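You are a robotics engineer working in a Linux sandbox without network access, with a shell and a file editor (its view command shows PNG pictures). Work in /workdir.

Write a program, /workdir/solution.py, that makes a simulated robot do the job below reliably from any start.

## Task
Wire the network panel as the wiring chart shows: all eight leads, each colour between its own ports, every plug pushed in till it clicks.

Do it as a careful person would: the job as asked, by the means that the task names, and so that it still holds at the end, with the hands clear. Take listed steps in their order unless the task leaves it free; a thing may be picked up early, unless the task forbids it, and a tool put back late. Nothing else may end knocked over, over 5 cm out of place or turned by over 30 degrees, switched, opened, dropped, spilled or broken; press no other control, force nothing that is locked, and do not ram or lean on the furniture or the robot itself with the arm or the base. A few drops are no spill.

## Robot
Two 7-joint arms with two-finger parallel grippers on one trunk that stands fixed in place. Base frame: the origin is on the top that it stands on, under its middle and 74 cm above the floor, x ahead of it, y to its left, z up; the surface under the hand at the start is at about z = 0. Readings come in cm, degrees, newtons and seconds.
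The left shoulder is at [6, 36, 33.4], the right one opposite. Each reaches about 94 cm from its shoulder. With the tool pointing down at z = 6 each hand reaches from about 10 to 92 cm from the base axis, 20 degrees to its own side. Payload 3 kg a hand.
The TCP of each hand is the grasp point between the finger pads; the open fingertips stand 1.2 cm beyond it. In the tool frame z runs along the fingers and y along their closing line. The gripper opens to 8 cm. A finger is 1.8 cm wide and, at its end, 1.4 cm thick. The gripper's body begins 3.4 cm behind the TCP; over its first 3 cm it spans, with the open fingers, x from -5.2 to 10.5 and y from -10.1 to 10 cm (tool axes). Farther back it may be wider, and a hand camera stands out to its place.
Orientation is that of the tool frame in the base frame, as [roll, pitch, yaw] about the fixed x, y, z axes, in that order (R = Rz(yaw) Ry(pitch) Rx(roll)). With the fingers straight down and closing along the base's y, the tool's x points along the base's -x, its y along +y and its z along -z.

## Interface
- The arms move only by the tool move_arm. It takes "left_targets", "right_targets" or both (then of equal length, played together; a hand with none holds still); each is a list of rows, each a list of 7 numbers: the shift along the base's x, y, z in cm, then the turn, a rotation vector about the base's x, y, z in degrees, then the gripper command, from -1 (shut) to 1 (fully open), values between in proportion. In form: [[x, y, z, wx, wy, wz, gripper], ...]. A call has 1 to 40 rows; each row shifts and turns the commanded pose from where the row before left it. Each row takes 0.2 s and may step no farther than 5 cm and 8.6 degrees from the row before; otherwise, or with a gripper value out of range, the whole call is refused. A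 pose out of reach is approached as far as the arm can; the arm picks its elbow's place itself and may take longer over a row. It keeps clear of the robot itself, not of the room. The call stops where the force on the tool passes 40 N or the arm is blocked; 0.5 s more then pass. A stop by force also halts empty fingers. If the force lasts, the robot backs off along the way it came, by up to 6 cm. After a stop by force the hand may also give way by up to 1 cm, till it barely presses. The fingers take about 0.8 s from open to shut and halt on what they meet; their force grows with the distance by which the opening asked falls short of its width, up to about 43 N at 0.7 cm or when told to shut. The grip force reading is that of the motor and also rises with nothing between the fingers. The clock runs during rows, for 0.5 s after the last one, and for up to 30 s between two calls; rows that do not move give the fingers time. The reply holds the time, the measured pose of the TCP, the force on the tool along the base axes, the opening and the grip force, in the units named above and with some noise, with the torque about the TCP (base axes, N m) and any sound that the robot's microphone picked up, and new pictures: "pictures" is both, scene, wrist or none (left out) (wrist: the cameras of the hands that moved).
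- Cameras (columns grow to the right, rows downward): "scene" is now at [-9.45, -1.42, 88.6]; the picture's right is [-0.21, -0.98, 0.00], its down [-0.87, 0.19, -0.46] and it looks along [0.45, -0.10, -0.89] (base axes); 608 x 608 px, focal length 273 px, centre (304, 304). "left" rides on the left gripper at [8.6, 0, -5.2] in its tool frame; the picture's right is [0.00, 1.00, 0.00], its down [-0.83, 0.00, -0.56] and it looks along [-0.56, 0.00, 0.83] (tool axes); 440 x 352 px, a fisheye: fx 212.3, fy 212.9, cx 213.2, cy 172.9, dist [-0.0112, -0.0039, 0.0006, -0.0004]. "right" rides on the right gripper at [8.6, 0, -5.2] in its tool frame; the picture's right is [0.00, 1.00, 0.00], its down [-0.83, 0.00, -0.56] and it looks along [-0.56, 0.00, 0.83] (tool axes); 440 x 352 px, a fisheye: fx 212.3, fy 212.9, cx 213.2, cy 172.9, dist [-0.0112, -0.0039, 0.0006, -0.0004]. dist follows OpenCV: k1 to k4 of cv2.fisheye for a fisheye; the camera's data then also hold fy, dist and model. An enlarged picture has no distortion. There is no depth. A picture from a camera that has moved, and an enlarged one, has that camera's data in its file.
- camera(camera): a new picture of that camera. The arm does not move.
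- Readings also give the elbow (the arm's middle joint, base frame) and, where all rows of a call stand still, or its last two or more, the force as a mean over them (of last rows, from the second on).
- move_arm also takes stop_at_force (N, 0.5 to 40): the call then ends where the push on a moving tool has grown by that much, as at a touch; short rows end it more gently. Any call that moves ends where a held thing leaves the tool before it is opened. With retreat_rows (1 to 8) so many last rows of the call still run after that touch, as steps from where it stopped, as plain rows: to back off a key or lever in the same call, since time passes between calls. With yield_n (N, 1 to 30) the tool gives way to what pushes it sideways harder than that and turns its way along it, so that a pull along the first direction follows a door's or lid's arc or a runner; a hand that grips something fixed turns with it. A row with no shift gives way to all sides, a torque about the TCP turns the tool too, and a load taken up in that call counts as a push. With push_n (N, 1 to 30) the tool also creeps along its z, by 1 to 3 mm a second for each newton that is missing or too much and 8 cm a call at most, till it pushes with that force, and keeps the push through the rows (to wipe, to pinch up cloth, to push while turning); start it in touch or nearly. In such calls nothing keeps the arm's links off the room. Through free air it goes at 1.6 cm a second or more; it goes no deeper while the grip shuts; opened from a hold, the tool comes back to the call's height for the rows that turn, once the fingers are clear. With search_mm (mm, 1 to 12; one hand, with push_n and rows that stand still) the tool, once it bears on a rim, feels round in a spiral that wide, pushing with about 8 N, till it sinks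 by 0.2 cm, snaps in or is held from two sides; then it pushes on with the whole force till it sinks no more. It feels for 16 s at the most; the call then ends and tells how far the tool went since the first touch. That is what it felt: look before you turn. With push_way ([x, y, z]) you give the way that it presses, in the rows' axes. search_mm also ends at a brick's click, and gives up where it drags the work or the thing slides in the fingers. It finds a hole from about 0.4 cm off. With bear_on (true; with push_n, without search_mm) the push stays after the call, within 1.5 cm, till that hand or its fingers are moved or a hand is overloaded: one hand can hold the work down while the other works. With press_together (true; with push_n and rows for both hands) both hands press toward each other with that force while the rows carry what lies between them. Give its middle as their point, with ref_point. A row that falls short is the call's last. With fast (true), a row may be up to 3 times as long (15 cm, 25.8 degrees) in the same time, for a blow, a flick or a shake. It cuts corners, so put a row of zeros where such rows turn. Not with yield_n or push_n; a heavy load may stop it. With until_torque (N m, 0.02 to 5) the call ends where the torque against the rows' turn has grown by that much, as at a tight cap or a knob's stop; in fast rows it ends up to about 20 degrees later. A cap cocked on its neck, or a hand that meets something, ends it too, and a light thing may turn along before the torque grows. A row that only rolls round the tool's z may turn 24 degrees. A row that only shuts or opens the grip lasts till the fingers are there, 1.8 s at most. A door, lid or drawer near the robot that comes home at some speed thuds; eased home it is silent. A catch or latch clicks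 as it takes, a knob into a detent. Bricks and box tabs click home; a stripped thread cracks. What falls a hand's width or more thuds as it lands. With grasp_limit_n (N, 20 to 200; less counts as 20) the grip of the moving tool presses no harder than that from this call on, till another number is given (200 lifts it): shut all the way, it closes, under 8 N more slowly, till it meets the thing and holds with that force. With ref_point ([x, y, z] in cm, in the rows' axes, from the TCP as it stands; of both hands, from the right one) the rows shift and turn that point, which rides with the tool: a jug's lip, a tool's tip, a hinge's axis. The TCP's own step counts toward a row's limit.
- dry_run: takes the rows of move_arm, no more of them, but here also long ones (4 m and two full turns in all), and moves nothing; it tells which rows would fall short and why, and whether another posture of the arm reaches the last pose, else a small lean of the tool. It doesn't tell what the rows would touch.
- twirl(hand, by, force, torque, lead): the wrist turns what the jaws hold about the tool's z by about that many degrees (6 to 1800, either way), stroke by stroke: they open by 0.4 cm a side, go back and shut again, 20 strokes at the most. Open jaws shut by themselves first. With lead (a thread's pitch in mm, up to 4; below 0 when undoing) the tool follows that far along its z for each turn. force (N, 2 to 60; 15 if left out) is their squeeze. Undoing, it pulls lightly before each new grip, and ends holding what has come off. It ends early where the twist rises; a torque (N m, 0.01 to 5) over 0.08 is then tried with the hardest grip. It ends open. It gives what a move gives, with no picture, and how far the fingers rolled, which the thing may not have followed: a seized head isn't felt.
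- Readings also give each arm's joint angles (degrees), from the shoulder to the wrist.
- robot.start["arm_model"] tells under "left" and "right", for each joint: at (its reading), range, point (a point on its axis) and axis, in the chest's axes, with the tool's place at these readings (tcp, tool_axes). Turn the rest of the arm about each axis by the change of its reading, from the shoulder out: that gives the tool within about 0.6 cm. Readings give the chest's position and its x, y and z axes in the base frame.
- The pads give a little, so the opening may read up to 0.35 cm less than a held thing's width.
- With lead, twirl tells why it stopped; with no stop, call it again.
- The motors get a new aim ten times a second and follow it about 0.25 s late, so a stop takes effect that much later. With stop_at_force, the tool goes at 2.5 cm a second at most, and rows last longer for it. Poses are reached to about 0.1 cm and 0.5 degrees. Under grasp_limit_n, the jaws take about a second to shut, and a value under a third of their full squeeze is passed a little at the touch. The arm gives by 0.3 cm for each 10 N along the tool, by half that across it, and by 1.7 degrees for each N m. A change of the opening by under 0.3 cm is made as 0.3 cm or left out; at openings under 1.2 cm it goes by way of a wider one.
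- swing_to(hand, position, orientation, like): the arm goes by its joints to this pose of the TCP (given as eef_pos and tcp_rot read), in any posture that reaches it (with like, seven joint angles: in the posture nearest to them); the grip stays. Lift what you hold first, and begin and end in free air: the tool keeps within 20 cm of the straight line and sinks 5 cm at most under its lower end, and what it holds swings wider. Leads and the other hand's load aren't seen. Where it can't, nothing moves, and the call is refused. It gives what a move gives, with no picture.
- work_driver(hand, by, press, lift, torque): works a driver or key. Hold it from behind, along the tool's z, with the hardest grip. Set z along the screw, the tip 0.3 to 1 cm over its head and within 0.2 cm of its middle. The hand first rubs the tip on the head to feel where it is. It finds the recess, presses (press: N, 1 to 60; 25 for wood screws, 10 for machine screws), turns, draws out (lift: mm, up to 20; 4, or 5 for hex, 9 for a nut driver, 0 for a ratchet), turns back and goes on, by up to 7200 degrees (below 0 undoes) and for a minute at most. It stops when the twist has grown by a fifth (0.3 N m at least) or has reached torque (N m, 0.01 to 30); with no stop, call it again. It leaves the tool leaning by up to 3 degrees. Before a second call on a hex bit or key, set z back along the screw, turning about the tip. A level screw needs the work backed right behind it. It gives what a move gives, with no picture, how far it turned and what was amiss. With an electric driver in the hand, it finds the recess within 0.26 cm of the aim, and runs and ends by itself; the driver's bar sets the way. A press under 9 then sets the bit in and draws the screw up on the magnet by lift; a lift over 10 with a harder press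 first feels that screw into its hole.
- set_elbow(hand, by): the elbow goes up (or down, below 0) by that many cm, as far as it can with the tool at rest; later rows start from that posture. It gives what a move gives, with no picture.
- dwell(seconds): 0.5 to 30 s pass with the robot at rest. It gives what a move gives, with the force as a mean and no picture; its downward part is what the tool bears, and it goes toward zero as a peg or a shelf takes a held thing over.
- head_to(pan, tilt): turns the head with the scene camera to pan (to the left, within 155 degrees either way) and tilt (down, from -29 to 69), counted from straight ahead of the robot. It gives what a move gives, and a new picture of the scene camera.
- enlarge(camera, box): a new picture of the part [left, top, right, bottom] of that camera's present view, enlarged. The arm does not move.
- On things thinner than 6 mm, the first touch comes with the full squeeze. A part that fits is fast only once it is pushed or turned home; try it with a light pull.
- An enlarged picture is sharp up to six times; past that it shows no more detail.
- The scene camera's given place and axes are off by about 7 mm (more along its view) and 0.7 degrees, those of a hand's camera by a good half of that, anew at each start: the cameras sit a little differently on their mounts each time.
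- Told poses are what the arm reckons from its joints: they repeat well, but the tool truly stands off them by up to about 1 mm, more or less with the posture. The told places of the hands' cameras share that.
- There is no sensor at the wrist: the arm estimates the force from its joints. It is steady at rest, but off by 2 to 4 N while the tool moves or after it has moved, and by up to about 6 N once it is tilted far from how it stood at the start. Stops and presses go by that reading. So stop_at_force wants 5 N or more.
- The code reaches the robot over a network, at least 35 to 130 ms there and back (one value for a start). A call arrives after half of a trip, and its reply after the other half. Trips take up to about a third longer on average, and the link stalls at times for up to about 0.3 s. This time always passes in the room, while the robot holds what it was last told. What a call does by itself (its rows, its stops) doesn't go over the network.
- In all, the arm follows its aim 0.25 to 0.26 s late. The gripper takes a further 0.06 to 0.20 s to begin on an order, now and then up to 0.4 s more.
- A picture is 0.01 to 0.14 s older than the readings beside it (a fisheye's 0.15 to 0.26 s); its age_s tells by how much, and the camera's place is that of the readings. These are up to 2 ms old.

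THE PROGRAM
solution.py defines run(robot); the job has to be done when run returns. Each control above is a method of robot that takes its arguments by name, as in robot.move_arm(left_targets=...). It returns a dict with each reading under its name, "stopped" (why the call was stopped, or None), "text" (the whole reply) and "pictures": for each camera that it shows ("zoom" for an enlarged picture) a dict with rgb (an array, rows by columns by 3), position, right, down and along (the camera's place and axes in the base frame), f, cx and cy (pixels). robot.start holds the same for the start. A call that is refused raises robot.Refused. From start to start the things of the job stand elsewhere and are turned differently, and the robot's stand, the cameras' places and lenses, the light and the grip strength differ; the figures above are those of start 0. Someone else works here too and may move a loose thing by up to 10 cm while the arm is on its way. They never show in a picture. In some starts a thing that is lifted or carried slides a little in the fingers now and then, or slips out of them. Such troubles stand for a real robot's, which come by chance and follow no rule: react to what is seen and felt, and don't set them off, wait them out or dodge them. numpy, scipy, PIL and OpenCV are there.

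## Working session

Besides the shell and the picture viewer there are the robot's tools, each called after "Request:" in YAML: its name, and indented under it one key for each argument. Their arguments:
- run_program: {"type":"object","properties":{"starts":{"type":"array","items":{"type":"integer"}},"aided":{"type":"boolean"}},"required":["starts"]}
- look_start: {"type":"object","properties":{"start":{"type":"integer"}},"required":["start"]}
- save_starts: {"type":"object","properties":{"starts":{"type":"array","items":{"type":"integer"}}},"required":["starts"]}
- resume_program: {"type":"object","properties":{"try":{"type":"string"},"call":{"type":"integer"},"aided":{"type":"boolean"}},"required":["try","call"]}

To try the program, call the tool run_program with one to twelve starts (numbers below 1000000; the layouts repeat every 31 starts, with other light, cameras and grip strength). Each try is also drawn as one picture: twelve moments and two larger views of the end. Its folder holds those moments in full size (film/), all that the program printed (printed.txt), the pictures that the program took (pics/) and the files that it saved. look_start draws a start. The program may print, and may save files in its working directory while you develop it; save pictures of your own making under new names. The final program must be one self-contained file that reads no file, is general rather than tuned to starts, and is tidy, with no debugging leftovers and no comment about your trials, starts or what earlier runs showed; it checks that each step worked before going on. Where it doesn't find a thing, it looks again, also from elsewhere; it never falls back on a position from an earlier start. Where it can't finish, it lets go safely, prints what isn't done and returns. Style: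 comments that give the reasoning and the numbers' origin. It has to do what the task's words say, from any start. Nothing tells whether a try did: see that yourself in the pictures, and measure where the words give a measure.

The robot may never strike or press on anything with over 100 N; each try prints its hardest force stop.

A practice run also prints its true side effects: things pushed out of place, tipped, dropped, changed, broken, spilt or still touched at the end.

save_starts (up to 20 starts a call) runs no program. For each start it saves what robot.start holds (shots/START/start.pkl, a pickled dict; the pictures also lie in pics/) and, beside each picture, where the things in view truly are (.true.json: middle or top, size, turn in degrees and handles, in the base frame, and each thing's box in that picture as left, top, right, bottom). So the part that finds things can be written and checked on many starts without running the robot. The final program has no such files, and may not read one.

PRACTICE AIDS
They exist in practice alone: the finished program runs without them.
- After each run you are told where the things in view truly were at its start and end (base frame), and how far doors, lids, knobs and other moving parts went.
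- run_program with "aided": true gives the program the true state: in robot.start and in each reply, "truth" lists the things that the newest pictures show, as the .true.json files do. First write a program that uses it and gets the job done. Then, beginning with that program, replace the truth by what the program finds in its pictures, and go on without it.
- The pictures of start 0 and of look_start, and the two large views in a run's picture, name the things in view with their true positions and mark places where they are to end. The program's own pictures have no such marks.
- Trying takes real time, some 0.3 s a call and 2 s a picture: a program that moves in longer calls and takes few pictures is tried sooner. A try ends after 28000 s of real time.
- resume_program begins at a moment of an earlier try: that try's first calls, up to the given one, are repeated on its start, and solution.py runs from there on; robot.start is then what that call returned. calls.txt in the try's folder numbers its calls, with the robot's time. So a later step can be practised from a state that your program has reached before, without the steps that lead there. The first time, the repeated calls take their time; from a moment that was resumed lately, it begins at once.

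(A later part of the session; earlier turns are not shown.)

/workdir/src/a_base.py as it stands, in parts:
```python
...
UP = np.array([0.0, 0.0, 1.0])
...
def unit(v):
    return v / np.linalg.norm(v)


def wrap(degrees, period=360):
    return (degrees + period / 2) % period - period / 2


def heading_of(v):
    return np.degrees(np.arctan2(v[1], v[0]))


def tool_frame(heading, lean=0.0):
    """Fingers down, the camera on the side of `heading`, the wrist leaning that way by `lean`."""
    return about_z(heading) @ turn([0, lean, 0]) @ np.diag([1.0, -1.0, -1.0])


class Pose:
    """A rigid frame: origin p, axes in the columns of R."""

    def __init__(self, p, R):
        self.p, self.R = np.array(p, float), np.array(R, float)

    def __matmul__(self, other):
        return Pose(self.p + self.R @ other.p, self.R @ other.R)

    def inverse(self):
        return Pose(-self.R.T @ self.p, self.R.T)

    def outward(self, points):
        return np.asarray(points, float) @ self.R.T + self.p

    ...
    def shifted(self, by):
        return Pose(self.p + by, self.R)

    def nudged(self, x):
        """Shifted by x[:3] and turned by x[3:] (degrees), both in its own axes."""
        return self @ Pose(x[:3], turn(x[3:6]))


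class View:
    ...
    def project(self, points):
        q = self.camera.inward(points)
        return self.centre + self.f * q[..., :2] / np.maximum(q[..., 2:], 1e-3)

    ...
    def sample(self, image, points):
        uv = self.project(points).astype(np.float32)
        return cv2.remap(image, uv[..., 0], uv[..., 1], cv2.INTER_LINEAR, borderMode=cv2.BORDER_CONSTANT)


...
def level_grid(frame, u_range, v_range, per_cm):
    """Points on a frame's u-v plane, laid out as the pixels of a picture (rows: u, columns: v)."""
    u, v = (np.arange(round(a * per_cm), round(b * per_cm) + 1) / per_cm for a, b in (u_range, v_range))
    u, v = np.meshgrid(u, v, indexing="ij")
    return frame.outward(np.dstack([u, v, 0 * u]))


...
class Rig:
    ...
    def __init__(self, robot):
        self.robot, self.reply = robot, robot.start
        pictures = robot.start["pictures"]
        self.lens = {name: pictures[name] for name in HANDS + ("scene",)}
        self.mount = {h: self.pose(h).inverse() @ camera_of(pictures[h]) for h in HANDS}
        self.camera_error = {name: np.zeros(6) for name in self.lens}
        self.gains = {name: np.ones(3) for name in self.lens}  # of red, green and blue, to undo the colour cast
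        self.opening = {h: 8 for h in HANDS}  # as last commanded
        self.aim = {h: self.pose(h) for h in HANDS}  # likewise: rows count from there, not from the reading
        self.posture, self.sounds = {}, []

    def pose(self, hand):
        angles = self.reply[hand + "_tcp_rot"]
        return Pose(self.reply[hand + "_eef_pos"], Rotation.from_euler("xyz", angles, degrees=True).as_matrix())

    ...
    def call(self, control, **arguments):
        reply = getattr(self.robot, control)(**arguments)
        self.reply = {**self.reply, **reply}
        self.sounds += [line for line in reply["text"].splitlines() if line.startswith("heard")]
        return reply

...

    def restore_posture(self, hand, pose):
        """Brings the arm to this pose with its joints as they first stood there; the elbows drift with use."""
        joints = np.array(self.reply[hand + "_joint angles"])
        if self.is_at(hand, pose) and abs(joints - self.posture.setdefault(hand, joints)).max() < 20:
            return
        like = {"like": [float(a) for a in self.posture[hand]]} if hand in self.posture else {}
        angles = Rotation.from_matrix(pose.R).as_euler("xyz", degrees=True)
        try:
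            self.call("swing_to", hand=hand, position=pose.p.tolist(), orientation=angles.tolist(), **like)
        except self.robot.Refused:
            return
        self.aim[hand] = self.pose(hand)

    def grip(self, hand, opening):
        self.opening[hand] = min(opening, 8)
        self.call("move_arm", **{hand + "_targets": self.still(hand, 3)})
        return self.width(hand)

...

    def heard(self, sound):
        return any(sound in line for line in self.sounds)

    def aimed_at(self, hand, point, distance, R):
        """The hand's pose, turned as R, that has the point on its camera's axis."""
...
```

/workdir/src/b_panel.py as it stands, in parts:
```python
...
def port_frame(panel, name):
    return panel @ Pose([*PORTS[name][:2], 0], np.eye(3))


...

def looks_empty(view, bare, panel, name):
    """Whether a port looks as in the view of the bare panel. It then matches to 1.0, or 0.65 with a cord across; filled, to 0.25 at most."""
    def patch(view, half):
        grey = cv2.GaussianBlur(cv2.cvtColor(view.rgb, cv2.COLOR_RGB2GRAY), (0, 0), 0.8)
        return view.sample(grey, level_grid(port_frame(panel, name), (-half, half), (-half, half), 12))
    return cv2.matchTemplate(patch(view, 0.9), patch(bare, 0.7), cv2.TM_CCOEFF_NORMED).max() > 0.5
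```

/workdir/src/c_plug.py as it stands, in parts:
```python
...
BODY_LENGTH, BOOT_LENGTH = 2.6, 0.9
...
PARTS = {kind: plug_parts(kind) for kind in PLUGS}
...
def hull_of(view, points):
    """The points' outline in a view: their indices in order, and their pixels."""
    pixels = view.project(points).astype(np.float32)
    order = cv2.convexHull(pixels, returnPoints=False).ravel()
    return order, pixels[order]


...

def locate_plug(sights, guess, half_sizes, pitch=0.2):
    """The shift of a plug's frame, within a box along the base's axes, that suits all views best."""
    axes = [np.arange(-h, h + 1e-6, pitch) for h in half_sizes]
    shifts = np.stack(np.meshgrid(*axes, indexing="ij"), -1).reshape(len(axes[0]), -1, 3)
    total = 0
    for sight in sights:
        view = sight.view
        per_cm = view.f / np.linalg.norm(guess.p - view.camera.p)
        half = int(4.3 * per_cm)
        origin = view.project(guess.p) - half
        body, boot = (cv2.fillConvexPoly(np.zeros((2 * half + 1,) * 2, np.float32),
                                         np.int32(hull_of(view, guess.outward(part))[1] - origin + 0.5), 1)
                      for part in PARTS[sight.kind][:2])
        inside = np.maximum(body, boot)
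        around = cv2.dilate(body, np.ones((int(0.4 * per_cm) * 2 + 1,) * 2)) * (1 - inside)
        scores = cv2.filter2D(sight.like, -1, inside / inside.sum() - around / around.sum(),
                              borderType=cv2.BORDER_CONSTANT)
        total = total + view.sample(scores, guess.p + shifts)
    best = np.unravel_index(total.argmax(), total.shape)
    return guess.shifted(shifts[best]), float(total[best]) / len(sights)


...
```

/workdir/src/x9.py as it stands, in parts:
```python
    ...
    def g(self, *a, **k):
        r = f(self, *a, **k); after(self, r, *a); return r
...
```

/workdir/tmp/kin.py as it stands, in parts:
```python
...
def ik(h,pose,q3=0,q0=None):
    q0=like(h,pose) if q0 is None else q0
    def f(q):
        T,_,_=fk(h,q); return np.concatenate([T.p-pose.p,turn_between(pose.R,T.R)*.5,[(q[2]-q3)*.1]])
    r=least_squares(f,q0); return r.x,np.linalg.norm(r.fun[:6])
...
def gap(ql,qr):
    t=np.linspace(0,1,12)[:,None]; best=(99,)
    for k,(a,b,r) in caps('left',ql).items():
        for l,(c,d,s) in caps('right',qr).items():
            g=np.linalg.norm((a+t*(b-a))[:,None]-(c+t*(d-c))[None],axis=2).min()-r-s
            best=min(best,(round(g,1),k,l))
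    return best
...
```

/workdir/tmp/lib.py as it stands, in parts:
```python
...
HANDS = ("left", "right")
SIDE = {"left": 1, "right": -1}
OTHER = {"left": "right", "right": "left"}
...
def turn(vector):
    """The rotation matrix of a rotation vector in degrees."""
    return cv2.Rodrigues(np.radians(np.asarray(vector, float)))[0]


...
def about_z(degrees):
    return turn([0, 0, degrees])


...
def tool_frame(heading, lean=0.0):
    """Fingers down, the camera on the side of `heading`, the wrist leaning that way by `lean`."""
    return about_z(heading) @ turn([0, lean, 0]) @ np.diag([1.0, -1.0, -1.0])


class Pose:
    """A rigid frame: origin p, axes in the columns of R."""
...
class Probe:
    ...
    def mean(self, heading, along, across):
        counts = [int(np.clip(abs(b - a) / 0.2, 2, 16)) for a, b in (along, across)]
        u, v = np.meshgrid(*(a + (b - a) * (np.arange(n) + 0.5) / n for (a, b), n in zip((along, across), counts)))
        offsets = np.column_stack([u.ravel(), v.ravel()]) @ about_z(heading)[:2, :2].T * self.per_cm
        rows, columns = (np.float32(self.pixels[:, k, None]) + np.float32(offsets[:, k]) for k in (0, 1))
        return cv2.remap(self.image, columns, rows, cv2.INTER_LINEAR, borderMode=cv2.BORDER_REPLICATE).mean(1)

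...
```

```bash
cd /workdir && cat > tmp/t24.py <<'E'
from kin import *
np.set_printoptions(suppress=True,precision=0,linewidth=170)
def aimed(h,pt,d,R): return Pose(pt-R@(np.array([8.6,0,-5.2])+d*np.array([-.56,0,.83])),R)
for st in ([45,31,0],[45,19,0],[42,25,0]):
    st=np.array(st,float)
    def staged(h,o,z,l,sw=0):
        hd=90*SIDE[h]+sw; return Pose(st+about_z(hd)@[o,0,z],tool_frame(hd,l))
    for h in HANDS:
      for hs in (0,-80,80):
        o=OTHER[h]; s=SIDE[h]; z=6 if h=='left' else 16; mid=st+[0,0,z+3]; H0=90*s
        H=staged(o,5.5,z+21,-15,hs); qh,e=ik(o,H); out=[f'J4 {qh[3]:.0f} e{e:.0f}']
        V={f'{a},{l}':aimed(h,mid,24,tool_frame(H0+a,l)) for a,l in (((-40,20),(-50,25),(10,20),(-35,42),(-50,42)) if s>0 else ((-40,22),(40,22),(-30,42),(30,42),(50,35)))}
        for n,P in {**V,'grip':staged(h,.25,z+2,33),'kink':staged(h,0,z+5,63),'rel':staged(h,4,z+4,40)}.items():
            q,e=ik(h,P); g=gap(*((q,qh) if h=='left' else (qh,q))); out.append(f"{n}: {g[0]:.0f}{g[1][0]}{g[2][0]} {q[3]:.0f}/{q[5]:.0f}"+('!' if e>.1 else ''))
        print(st[:2],h[0],hs,' | '.join(out))
E
cd tmp && python t24.py
```

```text
[45. 31.] l 0 J4 49 e0 | -40,20: -0fj 134/60 | -50,25: -1fw 125/68 | 10,20: 6cc 157/45 | -35,42: 6fw 118/79 | -50,42: 2fw 109/85 | grip: 0fb 150/38 | kink: 7fj 144/69 | rel: 5fc 149/48
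[45. 31.] l -80 J4 50 e0 | -40,20: -0fj 134/60 | -50,25: -1fj 125/68 | 10,20: -1wb 157/45 | -35,42: 6fj 118/79 | -50,42: 2fj 109/85 | grip: -6fb 150/38 | kink: -2fb 144/69 | rel: -5fb 149/48
[45. 31.] l 80 J4 53 e0 | -40,20: -2wb 134/60 | -50,25: -1fj 125/68 | 10,20: 2bb 157/45 | -35,42: 4fb 118/79 | -50,42: 2fb 109/85 | grip: 0fc 150/38 | kink: 4fb 144/69 | rel: 2fb 149/48
[45. 31.] r 0 J4 142 e0 | -40,22: 6bb 111/34 | 40,22: 6bb 71/71 | -30,42: 14cc 132/-6 | 30,42: 14cc 91/59 | 50,35: 9bb 55/83 | grip: 7cj 92/25 | kink: 10fc 73/-39 | rel: 11fc 101/23
[45. 31.] r -80 J4 144 e0 | -40,22: 6bb 111/34 | 40,22: -2bw 71/71 | -30,42: 12bc 132/-6 | 30,42: 6bc 91/59 | 50,35: 3fc 55/83 | grip: 2bw 92/25 | kink: 8fc 73/-39 | rel: 5bj 101/23
[45. 31.] r 80 J4 140 e0 | -40,22: -2bw 111/34 | 40,22: 6bb 71/71 | -30,42: 6bc 132/-6 | 30,42: 12bc 91/59 | 50,35: 11cc 55/83 | grip: 2bw 92/25 | kink: 8fc 73/-39 | rel: 5bj 101/23
[45. 19.] l 0 J4 92 e0 | -40,20: 2fj 135/57 | -50,25: 2fj 126/64 | 10,20: 6cc 160/37 | -35,42: 9fj 124/72 | -50,42: 7fj 112/80 | grip: 1fc 148/32 | kink: 9fc 147/63 | rel: 6fc 150/41
[45. 19.] l -80 J4 92 e0 | -40,20: 2fj 135/57 | -50,25: 2fj 126/64 | 10,20: -1wb 160/37 | -35,42: 8fb 124/72 | -50,42: 6fj 112/80 | grip: -6fb 148/32 | kink: -1fb 147/63 | rel: -4fb 150/41
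[45. 19.] l 80 J4 93 e0 | -40,20: -2wb 135/57 | -50,25: 0cf 126/64 | 10,20: 2bb 160/37 | -35,42: 5fb 124/72 | -50,42: 4fb 112/80 | grip: 1fc 148/32 | kink: 4fb 147/63 | rel: 2fb 150/41
[45. 19.] r 0 J4 136 e0 | -40,22: 6bb 133/28 | 40,22: 6bb 97/65 | -30,42: 14cc 137/-14 | 30,42: 14cc 109/61 | 50,35: 9bb 85/77 | grip: 7cj 114/22 | kink: 10fc 116/38 | rel: 11fc 120/24
[45. 19.] r -80 J4 139 e0 | -40,22: 6bb 133/28 | 40,22: -2bw 97/65 | -30,42: 12bc 137/-14 | 30,42: 6bc 109/61 | 50,35: 3fc 85/77 | grip: 2bw 114/22 | kink: 7bf 116/38 | rel: 5bj 120/24
[45. 19.] r 80 J4 135 e0 | -40,22: -2bw 133/28 | 40,22: 6bb 97/65 | -30,42: 6bc 137/-14 | 30,42: 12bc 109/61 | 50,35: 11cc 85/77 | grip: 2bj 114/22 | kink: 3bf 116/38 | rel: 3bf 120/24
[42. 25.] l 0 J4 81 e0 | -40,20: 1fj 141/58 | -50,25: 1fj 133/64 | 10,20: 6cc 165/42 | -35,42: 7fw 128/74 | -50,42: 4fw 118/80 | grip: 0fc 155/34 | kink: 8fj 151/66 | rel: 5fc 155/44
[42. 25.] l -80 J4 82 e0 | -40,20: 1fj 141/58 | -50,25: 1fj 133/64 | 10,20: -1wb 165/42 | -35,42: 7fj 128/74 | -50,42: 4fj 118/80 | grip: -7fb 155/34 | kink: -2fb 151/66 | rel: -4fb 155/44
[42. 25.] l 80 J4 83 e0 | -40,20: -2wb 141/58 | -50,25: 0cf 133/64 | 10,20: 2bb 165/42 | -35,42: 5fb 128/74 | -50,42: 3fb 118/80 | grip: 0fc 155/34 | kink: 3fb 151/66 | rel: 2fb 155/44
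[42. 25.] r 0 J4 144 e0 | -40,22: 6bb 125/30 | 40,22: 6bb 92/64 | -30,42: 14cc 145/-10 | 30,42: 14cc 107/57 | 50,35: 9bb 81/75 | grip: 7cj 108/21 | kink: 10fc 100/-43 | rel: 11fc 114/21
[42. 25.] r -80 J4 147 e0 | -40,22: 6bb 125/30 | 40,22: -2bw 92/64 | -30,42: 12bc 145/-10 | 30,42: 6bc 107/57 | 50,35: 3fc 81/75 | grip: 2bw 108/21 | kink: 8fc 100/-43 | rel: 5bj 114/21
[42. 25.] r 80 J4 142 e0 | -40,22: -2bw 125/30 | 40,22: 6bb 92/64 | -30,42: 6bc 145/-10 | 30,42: 12bc 107/57 | 50,35: 11cc 81/75 | grip: 2bw 108/21 | kink: 8fc 100/-43 | rel: 4bf 114/21
```

```bash
cd /workdir && cat > tmp/t24.py <<'E'
from kin import *
np.set_printoptions(suppress=True,precision=0,linewidth=170)
def aimed(h,pt,d,R): return Pose(pt-R@(np.array([8.6,0,-5.2])+d*np.array([-.56,0,.83])),R)
for st in ([45,31,0],[44,19,0]):
    st=np.array(st,float)
    def staged(h,o,z,l,sw=0):
        hd=90*SIDE[h]+sw; return Pose(st+about_z(hd)@[o,0,z],tool_frame(hd,l))
    for h in HANDS:
     for name,al,lean,out_,drop in (('fine',33,-8,5,20.7),('tab',90,15,6.5,24)):
      for tau,sh in ((0,0),(-85,.5),(-85,.35),(85,.5),(85,.35)) if al==33 else ((0,0),(-85,.25),(-85,0),(85,.25),(85,0)):
        o=OTHER[h]; s=SIDE[h]; z=6 if h=='left' else 16; mid=st+[0,0,z+3]; H0=90*s
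        H=staged(o,out_,z+drop,lean,tau*(1-sh)); H=Pose(H.p,H.R@turn(tau*sh*np.array([np.sin(np.radians(al)),0,np.cos(np.radians(al))])))
        qh,e=ik(o,H); out=[f'J {qh[3]:.0f}/{qh[5]:.0f}'+('!' if e>.1 else '')]
        V={f'{a},{l}':aimed(h,mid,24,tool_frame(H0+a,l)) for a,l in (((-40,20),(10,20),(-35,42)) if s>0 else ((-40,22),(40,22),(30,42)))}
        for n,P in {**V,'grip':staged(h,.25,z+2,33),'kink':staged(h,0,z+5,63),'rel':staged(h,4,z+4,40)}.items():
            q,e=ik(h,P); g=gap(*((q,qh) if h=='left' else (qh,q))); out.append(f"{n}: {g[0]:.0f}{g[1][0]}{g[2][0]}")
        print(st[1],h[0],name,tau,sh,' | '.join(out))
E
cd tmp && python t24.py
```

```text
31.0 l fine 0 0 J 62/81 | -40,20: 2fj | 10,20: 6cc | -35,42: 8fj | grip: 1fb | kink: 8fc | rel: 6fc
31.0 l fine -85 0.5 J 59/88 | -40,20: 5bb | 10,20: 6cc | -35,42: 12fj | grip: -0fb | kink: 8fb | rel: 5fb
31.0 l fine -85 0.35 J 69/76 | -40,20: 5fj | 10,20: 4fb | -35,42: 11fb | grip: -4fb | kink: 4fb | rel: 2fb
31.0 l fine 85 0.5 J 85/47 | -40,20: 4fj | 10,20: 6cc | -35,42: 10fw | grip: 1fc | kink: 8fj | rel: 6fc
31.0 l fine 85 0.35 J 80/49 | -40,20: 3bf | 10,20: 6cc | -35,42: 10fb | grip: 1fc | kink: 8fc | rel: 6fc
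31.0 l tab 0 0 J 92/51 | -40,20: 9fc | 10,20: 11cf | -35,42: 15fc | grip: 5ff | kink: 12fc | rel: 10fc
31.0 l tab -85 0.25 J 102/33 | -40,20: 5fb | 10,20: 3fb | -35,42: 9fb | grip: -4fb | kink: 4fb | rel: 1fb
31.0 l tab -85 0 J 79/62 | -40,20: -0fj | 10,20: -2fb | -35,42: 4fw | grip: -7fb | kink: -3fb | rel: -5fb
31.0 l tab 85 0.25 J 78/50 | -40,20: 3bf | 10,20: 9bf | -35,42: 10fb | grip: 6ff | kink: 11ff | rel: 9ff
31.0 l tab 85 0 J 27/95! | -40,20: -0wb | 10,20: 6bb | -35,42: 6fb | grip: 4ff | kink: 8fb | rel: 6fb
31.0 r fine 0 0 J 143/67 | -40,22: 6bb | 40,22: 6bb | 30,42: 14cc | grip: 7cj | kink: 10fc | rel: 11fc
31.0 r fine -85 0.5 J 156/34 | -40,22: 6bb | 40,22: 6fb | 30,42: 13fc | grip: 7cj | kink: 8fc | rel: 9fc
31.0 r fine -85 0.35 J 150/43 | -40,22: 7cc | 40,22: 4fb | 30,42: 11fc | grip: 7cj | kink: 9fc | rel: 10fc
31.0 r fine 85 0.5 J 130/94 | -40,22: 6fb | 40,22: 6bb | 30,42: 14bc | grip: 7cj | kink: 8fc | rel: 9fc
31.0 r fine 85 0.35 J 136/87 | -40,22: 4fb | 40,22: 7cc | 30,42: 14cc | grip: 7cj | kink: 9fc | rel: 10fc
31.0 r tab 0 0 J 138/74 | -40,22: 10fc | 40,22: 10fc | 30,42: 17fc | grip: 12fw | kink: 14fc | rel: 14fc
31.0 r tab -85 0.25 J 127/78 | -40,22: 12fc | 40,22: 4fb | 30,42: 12fc | grip: 9fj | kink: 13fc | rel: 13fw
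31.0 r tab -85 0 J 116/87 | -40,22: 10bb | 40,22: -2bw | 30,42: 8fc | grip: 5fj | kink: 11fw | rel: 9bj
31.0 r tab 85 0.25 J 149/76 | -40,22: 4fb | 40,22: 12fc | 30,42: 18fc | grip: 9fj | kink: 13fc | rel: 12ff
31.0 r tab 85 0 J 157/61 | -40,22: -2bw | 40,22: 10bb | 30,42: 15fc | grip: 5fj | kink: 11fw | rel: 7bf
19.0 l fine 0 0 J 99/67 | -40,20: 4fj | 10,20: 6cc | -35,42: 11fj | grip: 1fc | kink: 9fc | rel: 6fc
19.0 l fine -85 0.5 J 95/77 | -40,20: 5bb | 10,20: 6cc | -35,42: 13cb | grip: 1fb | kink: 8cf | rel: 6fc
19.0 l fine -85 0.35 J 102/66 | -40,20: 6cc | 10,20: 6fb | -35,42: 14fb | grip: -2fb | kink: 6fb | rel: 3fb
19.0 l fine 85 0.5 J 113/36 | -40,20: 5bf | 10,20: 6cc | -35,42: 13cf | grip: 1fc | kink: 8cf | rel: 6fc
19.0 l fine 85 0.35 J 110/37 | -40,20: 3bf | 10,20: 6cc | -35,42: 10cf | grip: 1fc | kink: 9fc | rel: 6fc
19.0 l tab 0 0 J 116/45 | -40,20: 10bf | 10,20: 11cf | -35,42: 17cf | grip: 5ff | kink: 14fc | rel: 11fc
19.0 l tab -85 0.25 J 126/28 | -40,20: 7fb | 10,20: 5fb | -35,42: 13fb | grip: -2fb | kink: 6fb | rel: 3fb
19.0 l tab -85 0 J 111/51 | -40,20: 4fb | 10,20: -1fb | -35,42: 8fb | grip: -7fb | kink: -1fb | rel: -4fb
19.0 l tab 85 0.25 J 105/44 | -40,20: 3bf | 10,20: 9bf | -35,42: 11cf | grip: 7ff | kink: 11ff | rel: 10ff
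19.0 l tab 85 0 J 69/84 | -40,20: -3wb | 10,20: 5bb | -35,42: 4fb | grip: 5jf | kink: 8fb | rel: 7fb
19.0 r fine 0 0 J 140/70 | -40,22: 6bb | 40,22: 6bb | 30,42: 14cc | grip: 7cj | kink: 10fc | rel: 11fc
19.0 r fine -85 0.5 J 155/33 | -40,22: 6bb | 40,22: 6fb | 30,42: 13fc | grip: 7cj | kink: 8fc | rel: 9fc
19.0 r fine -85 0.35 J 149/41 | -40,22: 7cc | 40,22: 4fb | 30,42: 11fc | grip: 7cj | kink: 9fc | rel: 10fc
19.0 r fine 85 0.5 J 130/92 | -40,22: 6fb | 40,22: 6bb | 30,42: 14bc | grip: 7cj | kink: 8fc | rel: 9fc
19.0 r fine 85 0.35 J 136/84 | -40,22: 4fb | 40,22: 7cc | 30,42: 14cc | grip: 6ff | kink: 9fc | rel: 9bf
19.0 r tab 0 0 J 141/69 | -40,22: 10fc | 40,22: 10fc | 30,42: 17fc | grip: 12fw | kink: 14fc | rel: 14fc
19.0 r tab -85 0.25 J 130/70 | -40,22: 12fc | 40,22: 4fb | 30,42: 12fc | grip: 9fj | kink: 13fc | rel: 13fw
19.0 r tab -85 0 J 114/87 | -40,22: 10bb | 40,22: -2bw | 30,42: 8fc | grip: 5fj | kink: 11ff | rel: 9bj
19.0 r tab 85 0.25 J 152/66 | -40,22: 4fb | 40,22: 12fc | 30,42: 18fc | grip: 7ff | kink: 9ff | rel: 9ff
19.0 r tab 85 0 J 153/60 | -40,22: -2bw | 40,22: 8bf | 30,42: 14bf | grip: 3ff | kink: 5bf | rel: 4bf
```

```bash
cd /workdir && rm -rf tmp/src_v2 && cp -r src tmp/src_v2
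python - <<'E'
import re
p='src/a_base.py'; s=open(p).read()
s=s.replace('''def tool_frame(heading, lean=0.0):
    """Fingers down, the camera on the side of `heading`, the wrist leaning that way by `lean`."""
    return about_z(heading) @ turn([0, lean, 0]) @ np.diag([1.0, -1.0, -1.0])
''','''def tool_frame(heading, lean=0.0):
    """Fingers down, the camera on the side of `heading`, the wrist leaning that way by `lean`."""
    return about_z(heading) @ turn([0, lean, 0]) @ np.diag([1.0, -1.0, -1.0])


def camera_side(pose):
    """The level direction in which a hand's camera stands out."""
    return unit(np.cross(UP, pose.R[:, 1]))


def bearing(hand, point):
    """The heading from a hand's shoulder to a point."""
    return heading_of(point - [6, 36 * SIDE[hand], 0])


def wrist_turn(hand, pose):
    """How far a hand's camera is turned outward from its arm; the last joint allows -29 to 299 degrees."""
    return wrap(SIDE[hand] * (heading_of(camera_side(pose)) - bearing(hand, pose.p)) - 135) + 135
''')
a=s.index('    def restore_posture'); b=s.index('    def grip(self')
s=s[:a]+'''    def is_contorted(self, hand):
        """The arm picks its own posture, and with use winds up its shoulder or flips its wrist."""
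        _, _, shoulder, _, forearm, wrist, _ = self.reply[hand + "_joint angles"]
        return abs(shoulder) > 50 or abs(forearm) > 90 or wrist < 10

    def swing(self, hand, pose):
        """Goes by the joints to a pose, in the plain posture: the elbow up, between shoulder and hand."""
        like = [-SIDE[hand] * bearing(hand, pose.p), 0, 0, 120, 0, 60, np.clip(wrist_turn(hand, pose) - 180, -205, 115)]
        angles = Rotation.from_matrix(pose.R).as_euler("xyz", degrees=True)
        try:
            self.call("swing_to", hand=hand, position=pose.p.tolist(), orientation=angles.tolist(), like=[*map(float, like)])
        except self.robot.Refused:
            return
        self.aim[hand] = self.pose(hand)

'''+s[b:]
s=s.replace("        self.posture, self.sounds = {}, []\n","        self.sounds = []\n")
s=s.replace('''    def heard(self, sound):
        return any(sound in line for line in self.sounds)
''','''    def heard(self, sound):
        """How often the microphone has picked up that sound."""
        return sum(line.count(sound) for line in self.sounds)
''')
open(p,'w').write(s)

p='src/b_panel.py'; s=open(p).read()
a=s.index('def looks_empty')
s=s[:a]+'''def emptiness(view, panel, bare_view, bare_panel, name):
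    """How much a port looks as it did on the bare panel: 1.0 if empty, or 0.65 with a cord across; mostly under 0.25 if filled."""
    def patch(view, panel, half):
        grey = cv2.GaussianBlur(cv2.cvtColor(view.rgb, cv2.COLOR_RGB2GRAY), (0, 0), 0.8)
        return view.sample(grey, level_grid(port_frame(panel, name), (-half, half), (-half, half), 12))
    return cv2.matchTemplate(patch(view, panel, 1.0), patch(bare_view, bare_panel, 0.7), cv2.TM_CCOEFF_NORMED).max()
'''
open(p,'w').write(s)

p='src/c_plug.py'; s=open(p).read()
a=s.index('def locate_plug')
s=s[:a]+'''def locate_plug(sights, middle, half_sizes):
    """The frame, but for its twist, of the plug that hangs within a box about `middle`, and how well it shows: 0 to 1."""
    axes = [np.arange(-half, half + 0.01, 0.25) for half in half_sizes]
    places = middle + np.stack(np.meshgrid(*axes, indexing="ij"), -1).reshape(len(axes[0]), -1, 3)
    # A cord with a kink tilts its plug by up to 40 degrees.
    tilts = [about_z(a) @ turn([tilt, 0, 0]) @ about_z(-a) @ tool_frame(0)
             for tilt, pitch in ((0, 360), (18, 60), (36, 30)) for a in range(0, 360, pitch)]
    plugs = [Pose(middle, R).nudged([0, 0, BODY_LENGTH / 2, 0, 0, 0]) for R in tilts]
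    totals, per_cm, half = 0, 12, 36  # the pictures are shrunk to 12 pixels a cm
    for sight in sights:
        view = sight.view
        scale = per_cm * np.linalg.norm(middle - view.camera.p) / view.f
        like = cv2.resize(sight.like, None, fx=scale, fy=scale, interpolation=cv2.INTER_AREA)
        pixels = np.float32((view.project(places) + 0.5) * scale - 0.5)
        scores = []
        for plug in plugs:  # all kinds are about as thick as the round one
            outlines = [(hull_of(view, plug.outward(part))[1] - view.project(middle)) * scale for part in PARTS["power"][:2]]
            body, boot = (cv2.fillConvexPoly(np.zeros((2 * half + 1,) * 2, np.float32), np.int32(o + half + 0.5), 1)
                          for o in outlines)
            inside = np.maximum(body, boot)
            around = (cv2.dilate(body, np.ones((15, 15))) - cv2.dilate(body, np.ones((5, 5)))) * (1 - inside)
            match = cv2.filter2D(like, -1, inside / inside.sum() - around / around.sum(), borderType=cv2.BORDER_CONSTANT)
            scores.append(cv2.remap(np.maximum(match, 0), pixels[..., 0], pixels[..., 1], cv2.INTER_LINEAR))
        totals = totals + np.array(scores)
    tilt, *place = np.unravel_index(totals.argmax(), totals.shape)
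    return plugs[tilt].shifted(places[tuple(place)] - middle), float(totals.max()) / len(sights)


def trace_cord(sights, plug):
    """Points along the first 9 cm of the cord, from a plug's boot on."""
    ridges = []
    for sight in sights:
        per_cm = sight.view.f / np.linalg.norm(plug.p - sight.view.camera.p)
        narrow, wide = (cv2.GaussianBlur(sight.like, (0, 0), cm * per_cm) for cm in (0.1, 0.5))
        ridges.append(narrow - wide)
    bends = np.array([(a, b, 0) for a in range(-24, 25, 6) for b in range(-24, 25, 6)])  # degrees in a step
    turns = np.array([turn(bend) for bend in bends])
    at, points = plug.nudged([0, 0, -BODY_LENGTH - BOOT_LENGTH, 0, 0, 0]), []
    for _ in range(15):
        ahead = at.outward(-turns[:, None, :, 2] * np.array([0.3, 0.6, 0.9, 1.2])[:, None])
        scores = np.mean([sight.view.sample(ridge, ahead) for sight, ridge in zip(sights, ridges)], axis=(0, 2))
        best = np.argmax(scores - 1e-4 * (bends ** 2).sum(1))
        at = Pose(ahead[best, 1], at.R @ turns[best])
        points.append(at.p)
    return np.array(points)
'''
open(p,'w').write(s)
E
grep -n "sounds\|heard(" src/*.py | grep -v x[0-6]
```

```text
src/a_base.py:161:        self.sounds = []
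src/a_base.py:173:        self.sounds += [line for line in reply["text"].splitlines() if line.startswith("heard")]
src/a_base.py:259:    def heard(self, sound):
src/a_base.py:261:        return sum(line.count(sound) for line in self.sounds)
src/e_job.py:478:            rig.sounds.clear()
src/e_job.py:480:            if not rig.heard("snap") and self.depth(hand) < 0.4:
src/e_job.py:482:            if not rig.heard("snap") and self.depth(hand) > 0.2:
src/e_job.py:484:            if rig.heard("snap") and self.depth(hand) > length - 0.5:
src/x9.py:55:    P('   press', force, 'search' if 'search_mm' in o else '', 'off', e.p[:2].round(2), 'depth', round(j.depth(hand), 2), turn_between(np.eye(3), e.R).round(1), 'SNAP' if self.heard('snap') else '')
```

```bash
cd /workdir && ls -la src tmp | head -80 && wc -l src/*.py && cat mk
```

```text
src:
total 124
drwxr-xr-x 2 agent agent  4096 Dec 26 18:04 .
drwxr-xr-x 8 agent agent  4096 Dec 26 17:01 ..
-rw-r--r-- 1 agent agent 11822 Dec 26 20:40 a_base.py
-rw-r--r-- 1 agent agent  6216 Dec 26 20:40 b_panel.py
-rw-r--r-- 1 agent agent 13042 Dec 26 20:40 c_plug.py
-rw-r--r-- 1 agent agent  4721 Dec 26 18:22 d_table.py
-rw-r--r-- 1 agent agent 32740 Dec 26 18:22 e_job.py
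-rw-r--r-- 1 agent agent  1954 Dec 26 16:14 x0.py
-rw-r--r-- 1 agent agent  3388 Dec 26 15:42 x1.py
-rw-r--r-- 1 agent agent  6156 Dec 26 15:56 x2.py
-rw-r--r-- 1 agent agent  1512 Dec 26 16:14 x3.py
-rw-r--r-- 1 agent agent  1559 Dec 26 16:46 x4.py
-rw-r--r-- 1 agent agent    18 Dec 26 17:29 x5.py
-rw-r--r-- 1 agent agent   358 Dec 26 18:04 x6.py
-rw-r--r-- 1 agent agent  5735 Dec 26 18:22 x9.py

tmp:
total 24164
drwxr-xr-x 4 agent agent     4096 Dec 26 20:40 .
drwxr-xr-x 8 agent agent     4096 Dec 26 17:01 ..
-rw-r--r-- 1 agent agent  1749110 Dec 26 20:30 a.png
-rw-r--r-- 1 agent agent  3215968 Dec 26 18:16 b.png
-rw-r--r-- 1 agent agent     2943 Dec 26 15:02 ba.py
-rw-r--r-- 1 agent agent      697 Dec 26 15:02 ba0.pkl
-rw-r--r-- 1 agent agent     3039 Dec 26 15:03 base.py
-rw-r--r-- 1 agent agent     1712 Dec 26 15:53 dev.py
-rw-r--r-- 1 agent agent      293 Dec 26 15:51 e012.pkl
-rw-r--r-- 1 agent agent      966 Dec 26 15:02 geo.py
-rw-r--r-- 1 agent agent 15121838 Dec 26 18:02 inhand.pkl
-rw-r--r-- 1 agent agent     1935 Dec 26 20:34 kin.py
-rw-r--r-- 1 agent agent     1326 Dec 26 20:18 lg.py
-rw-r--r-- 1 agent agent    66599 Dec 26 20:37 lib.py
-rw-r--r-- 1 agent agent      542 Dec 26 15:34 m.py
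-rw-r--r-- 1 agent agent  2164337 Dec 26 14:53 m0.png
-rw-r--r-- 1 agent agent  2238094 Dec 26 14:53 m1.png
-rw-r--r-- 1 agent agent      923 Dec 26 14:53 mont.py
-rw-r--r-- 1 agent agent      608 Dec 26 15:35 panels.npy
-rw-r--r-- 1 agent agent     1281 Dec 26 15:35 pf.py
-rw-r--r-- 1 agent agent     1771 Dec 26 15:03 pl.py
drwxr-xr-x 2 agent agent     4096 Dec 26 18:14 src_v1
drwxr-xr-x 2 agent agent     4096 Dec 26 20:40 src_v2
-rw-r--r-- 1 agent agent      697 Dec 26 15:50 t1.py
-rw-r--r-- 1 agent agent     1847 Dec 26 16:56 t10.py
-rw-r--r-- 1 agent agent      591 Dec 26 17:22 t11.py
-rw-r--r-- 1 agent agent     1121 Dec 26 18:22 t12.py
-rw-r--r-- 1 agent agent     1162 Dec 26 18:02 t13.py
-rw-r--r-- 1 agent agent     2123 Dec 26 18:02 t14.py
-rw-r--r-- 1 agent agent      390 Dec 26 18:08 t15.py
-rw-r--r-- 1 agent agent     1400 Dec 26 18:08 t16.py
-rw-r--r-- 1 agent agent      391 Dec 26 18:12 t17.py
-rw-r--r-- 1 agent agent     1187 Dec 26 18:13 t18.py
-rw-r--r-- 1 agent agent      869 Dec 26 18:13 t19.py
-rw-r--r-- 1 agent agent      832 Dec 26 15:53 t2.py
-rw-r--r-- 1 agent agent     1032 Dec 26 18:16 t20.py
-rw-r--r-- 1 agent agent      727 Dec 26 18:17 t21.py
-rw-r--r-- 1 agent agent      375 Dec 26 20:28 t22.py
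-rw-r--r-- 1 agent agent     1010 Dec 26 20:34 t23.py
-rw-r--r-- 1 agent agent     1283 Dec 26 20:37 t24.py
-rw-r--r-- 1 agent agent      764 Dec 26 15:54 t3.py
-rw-r--r-- 1 agent agent      157 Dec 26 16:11 t4.py
-rw-r--r-- 1 agent agent      805 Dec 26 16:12 t5.py
-rw-r--r-- 1 agent agent      904 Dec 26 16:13 t6.py
-rw-r--r-- 1 agent agent      413 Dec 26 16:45 t7.py
-rw-r--r-- 1 agent agent     1415 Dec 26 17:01 t8.py
-rw-r--r-- 1 agent agent      916 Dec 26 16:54 t9.py
-rw-r--r-- 1 agent agent      596 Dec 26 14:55 tile.py
  265 src/a_base.py
  126 src/b_panel.py
  225 src/c_plug.py
   79 src/d_table.py
  604 src/e_job.py
   36 src/x0.py
   58 src/x1.py
   85 src/x2.py
   22 src/x3.py
   22 src/x4.py
    1 src/x5.py
    8 src/x6.py
  108 src/x9.py
 1639 total
#!/bin/sh
cd /workdir
if [ "$1" = final ]; then cat src/[a-w]_*.py > solution.py; else cat src/[a-w]_*.py src/x9.py $@ > solution.py; fi
python -m pyflakes solution.py 2>/dev/null; python -c "import ast;ast.parse(open('solution.py').read())"
```

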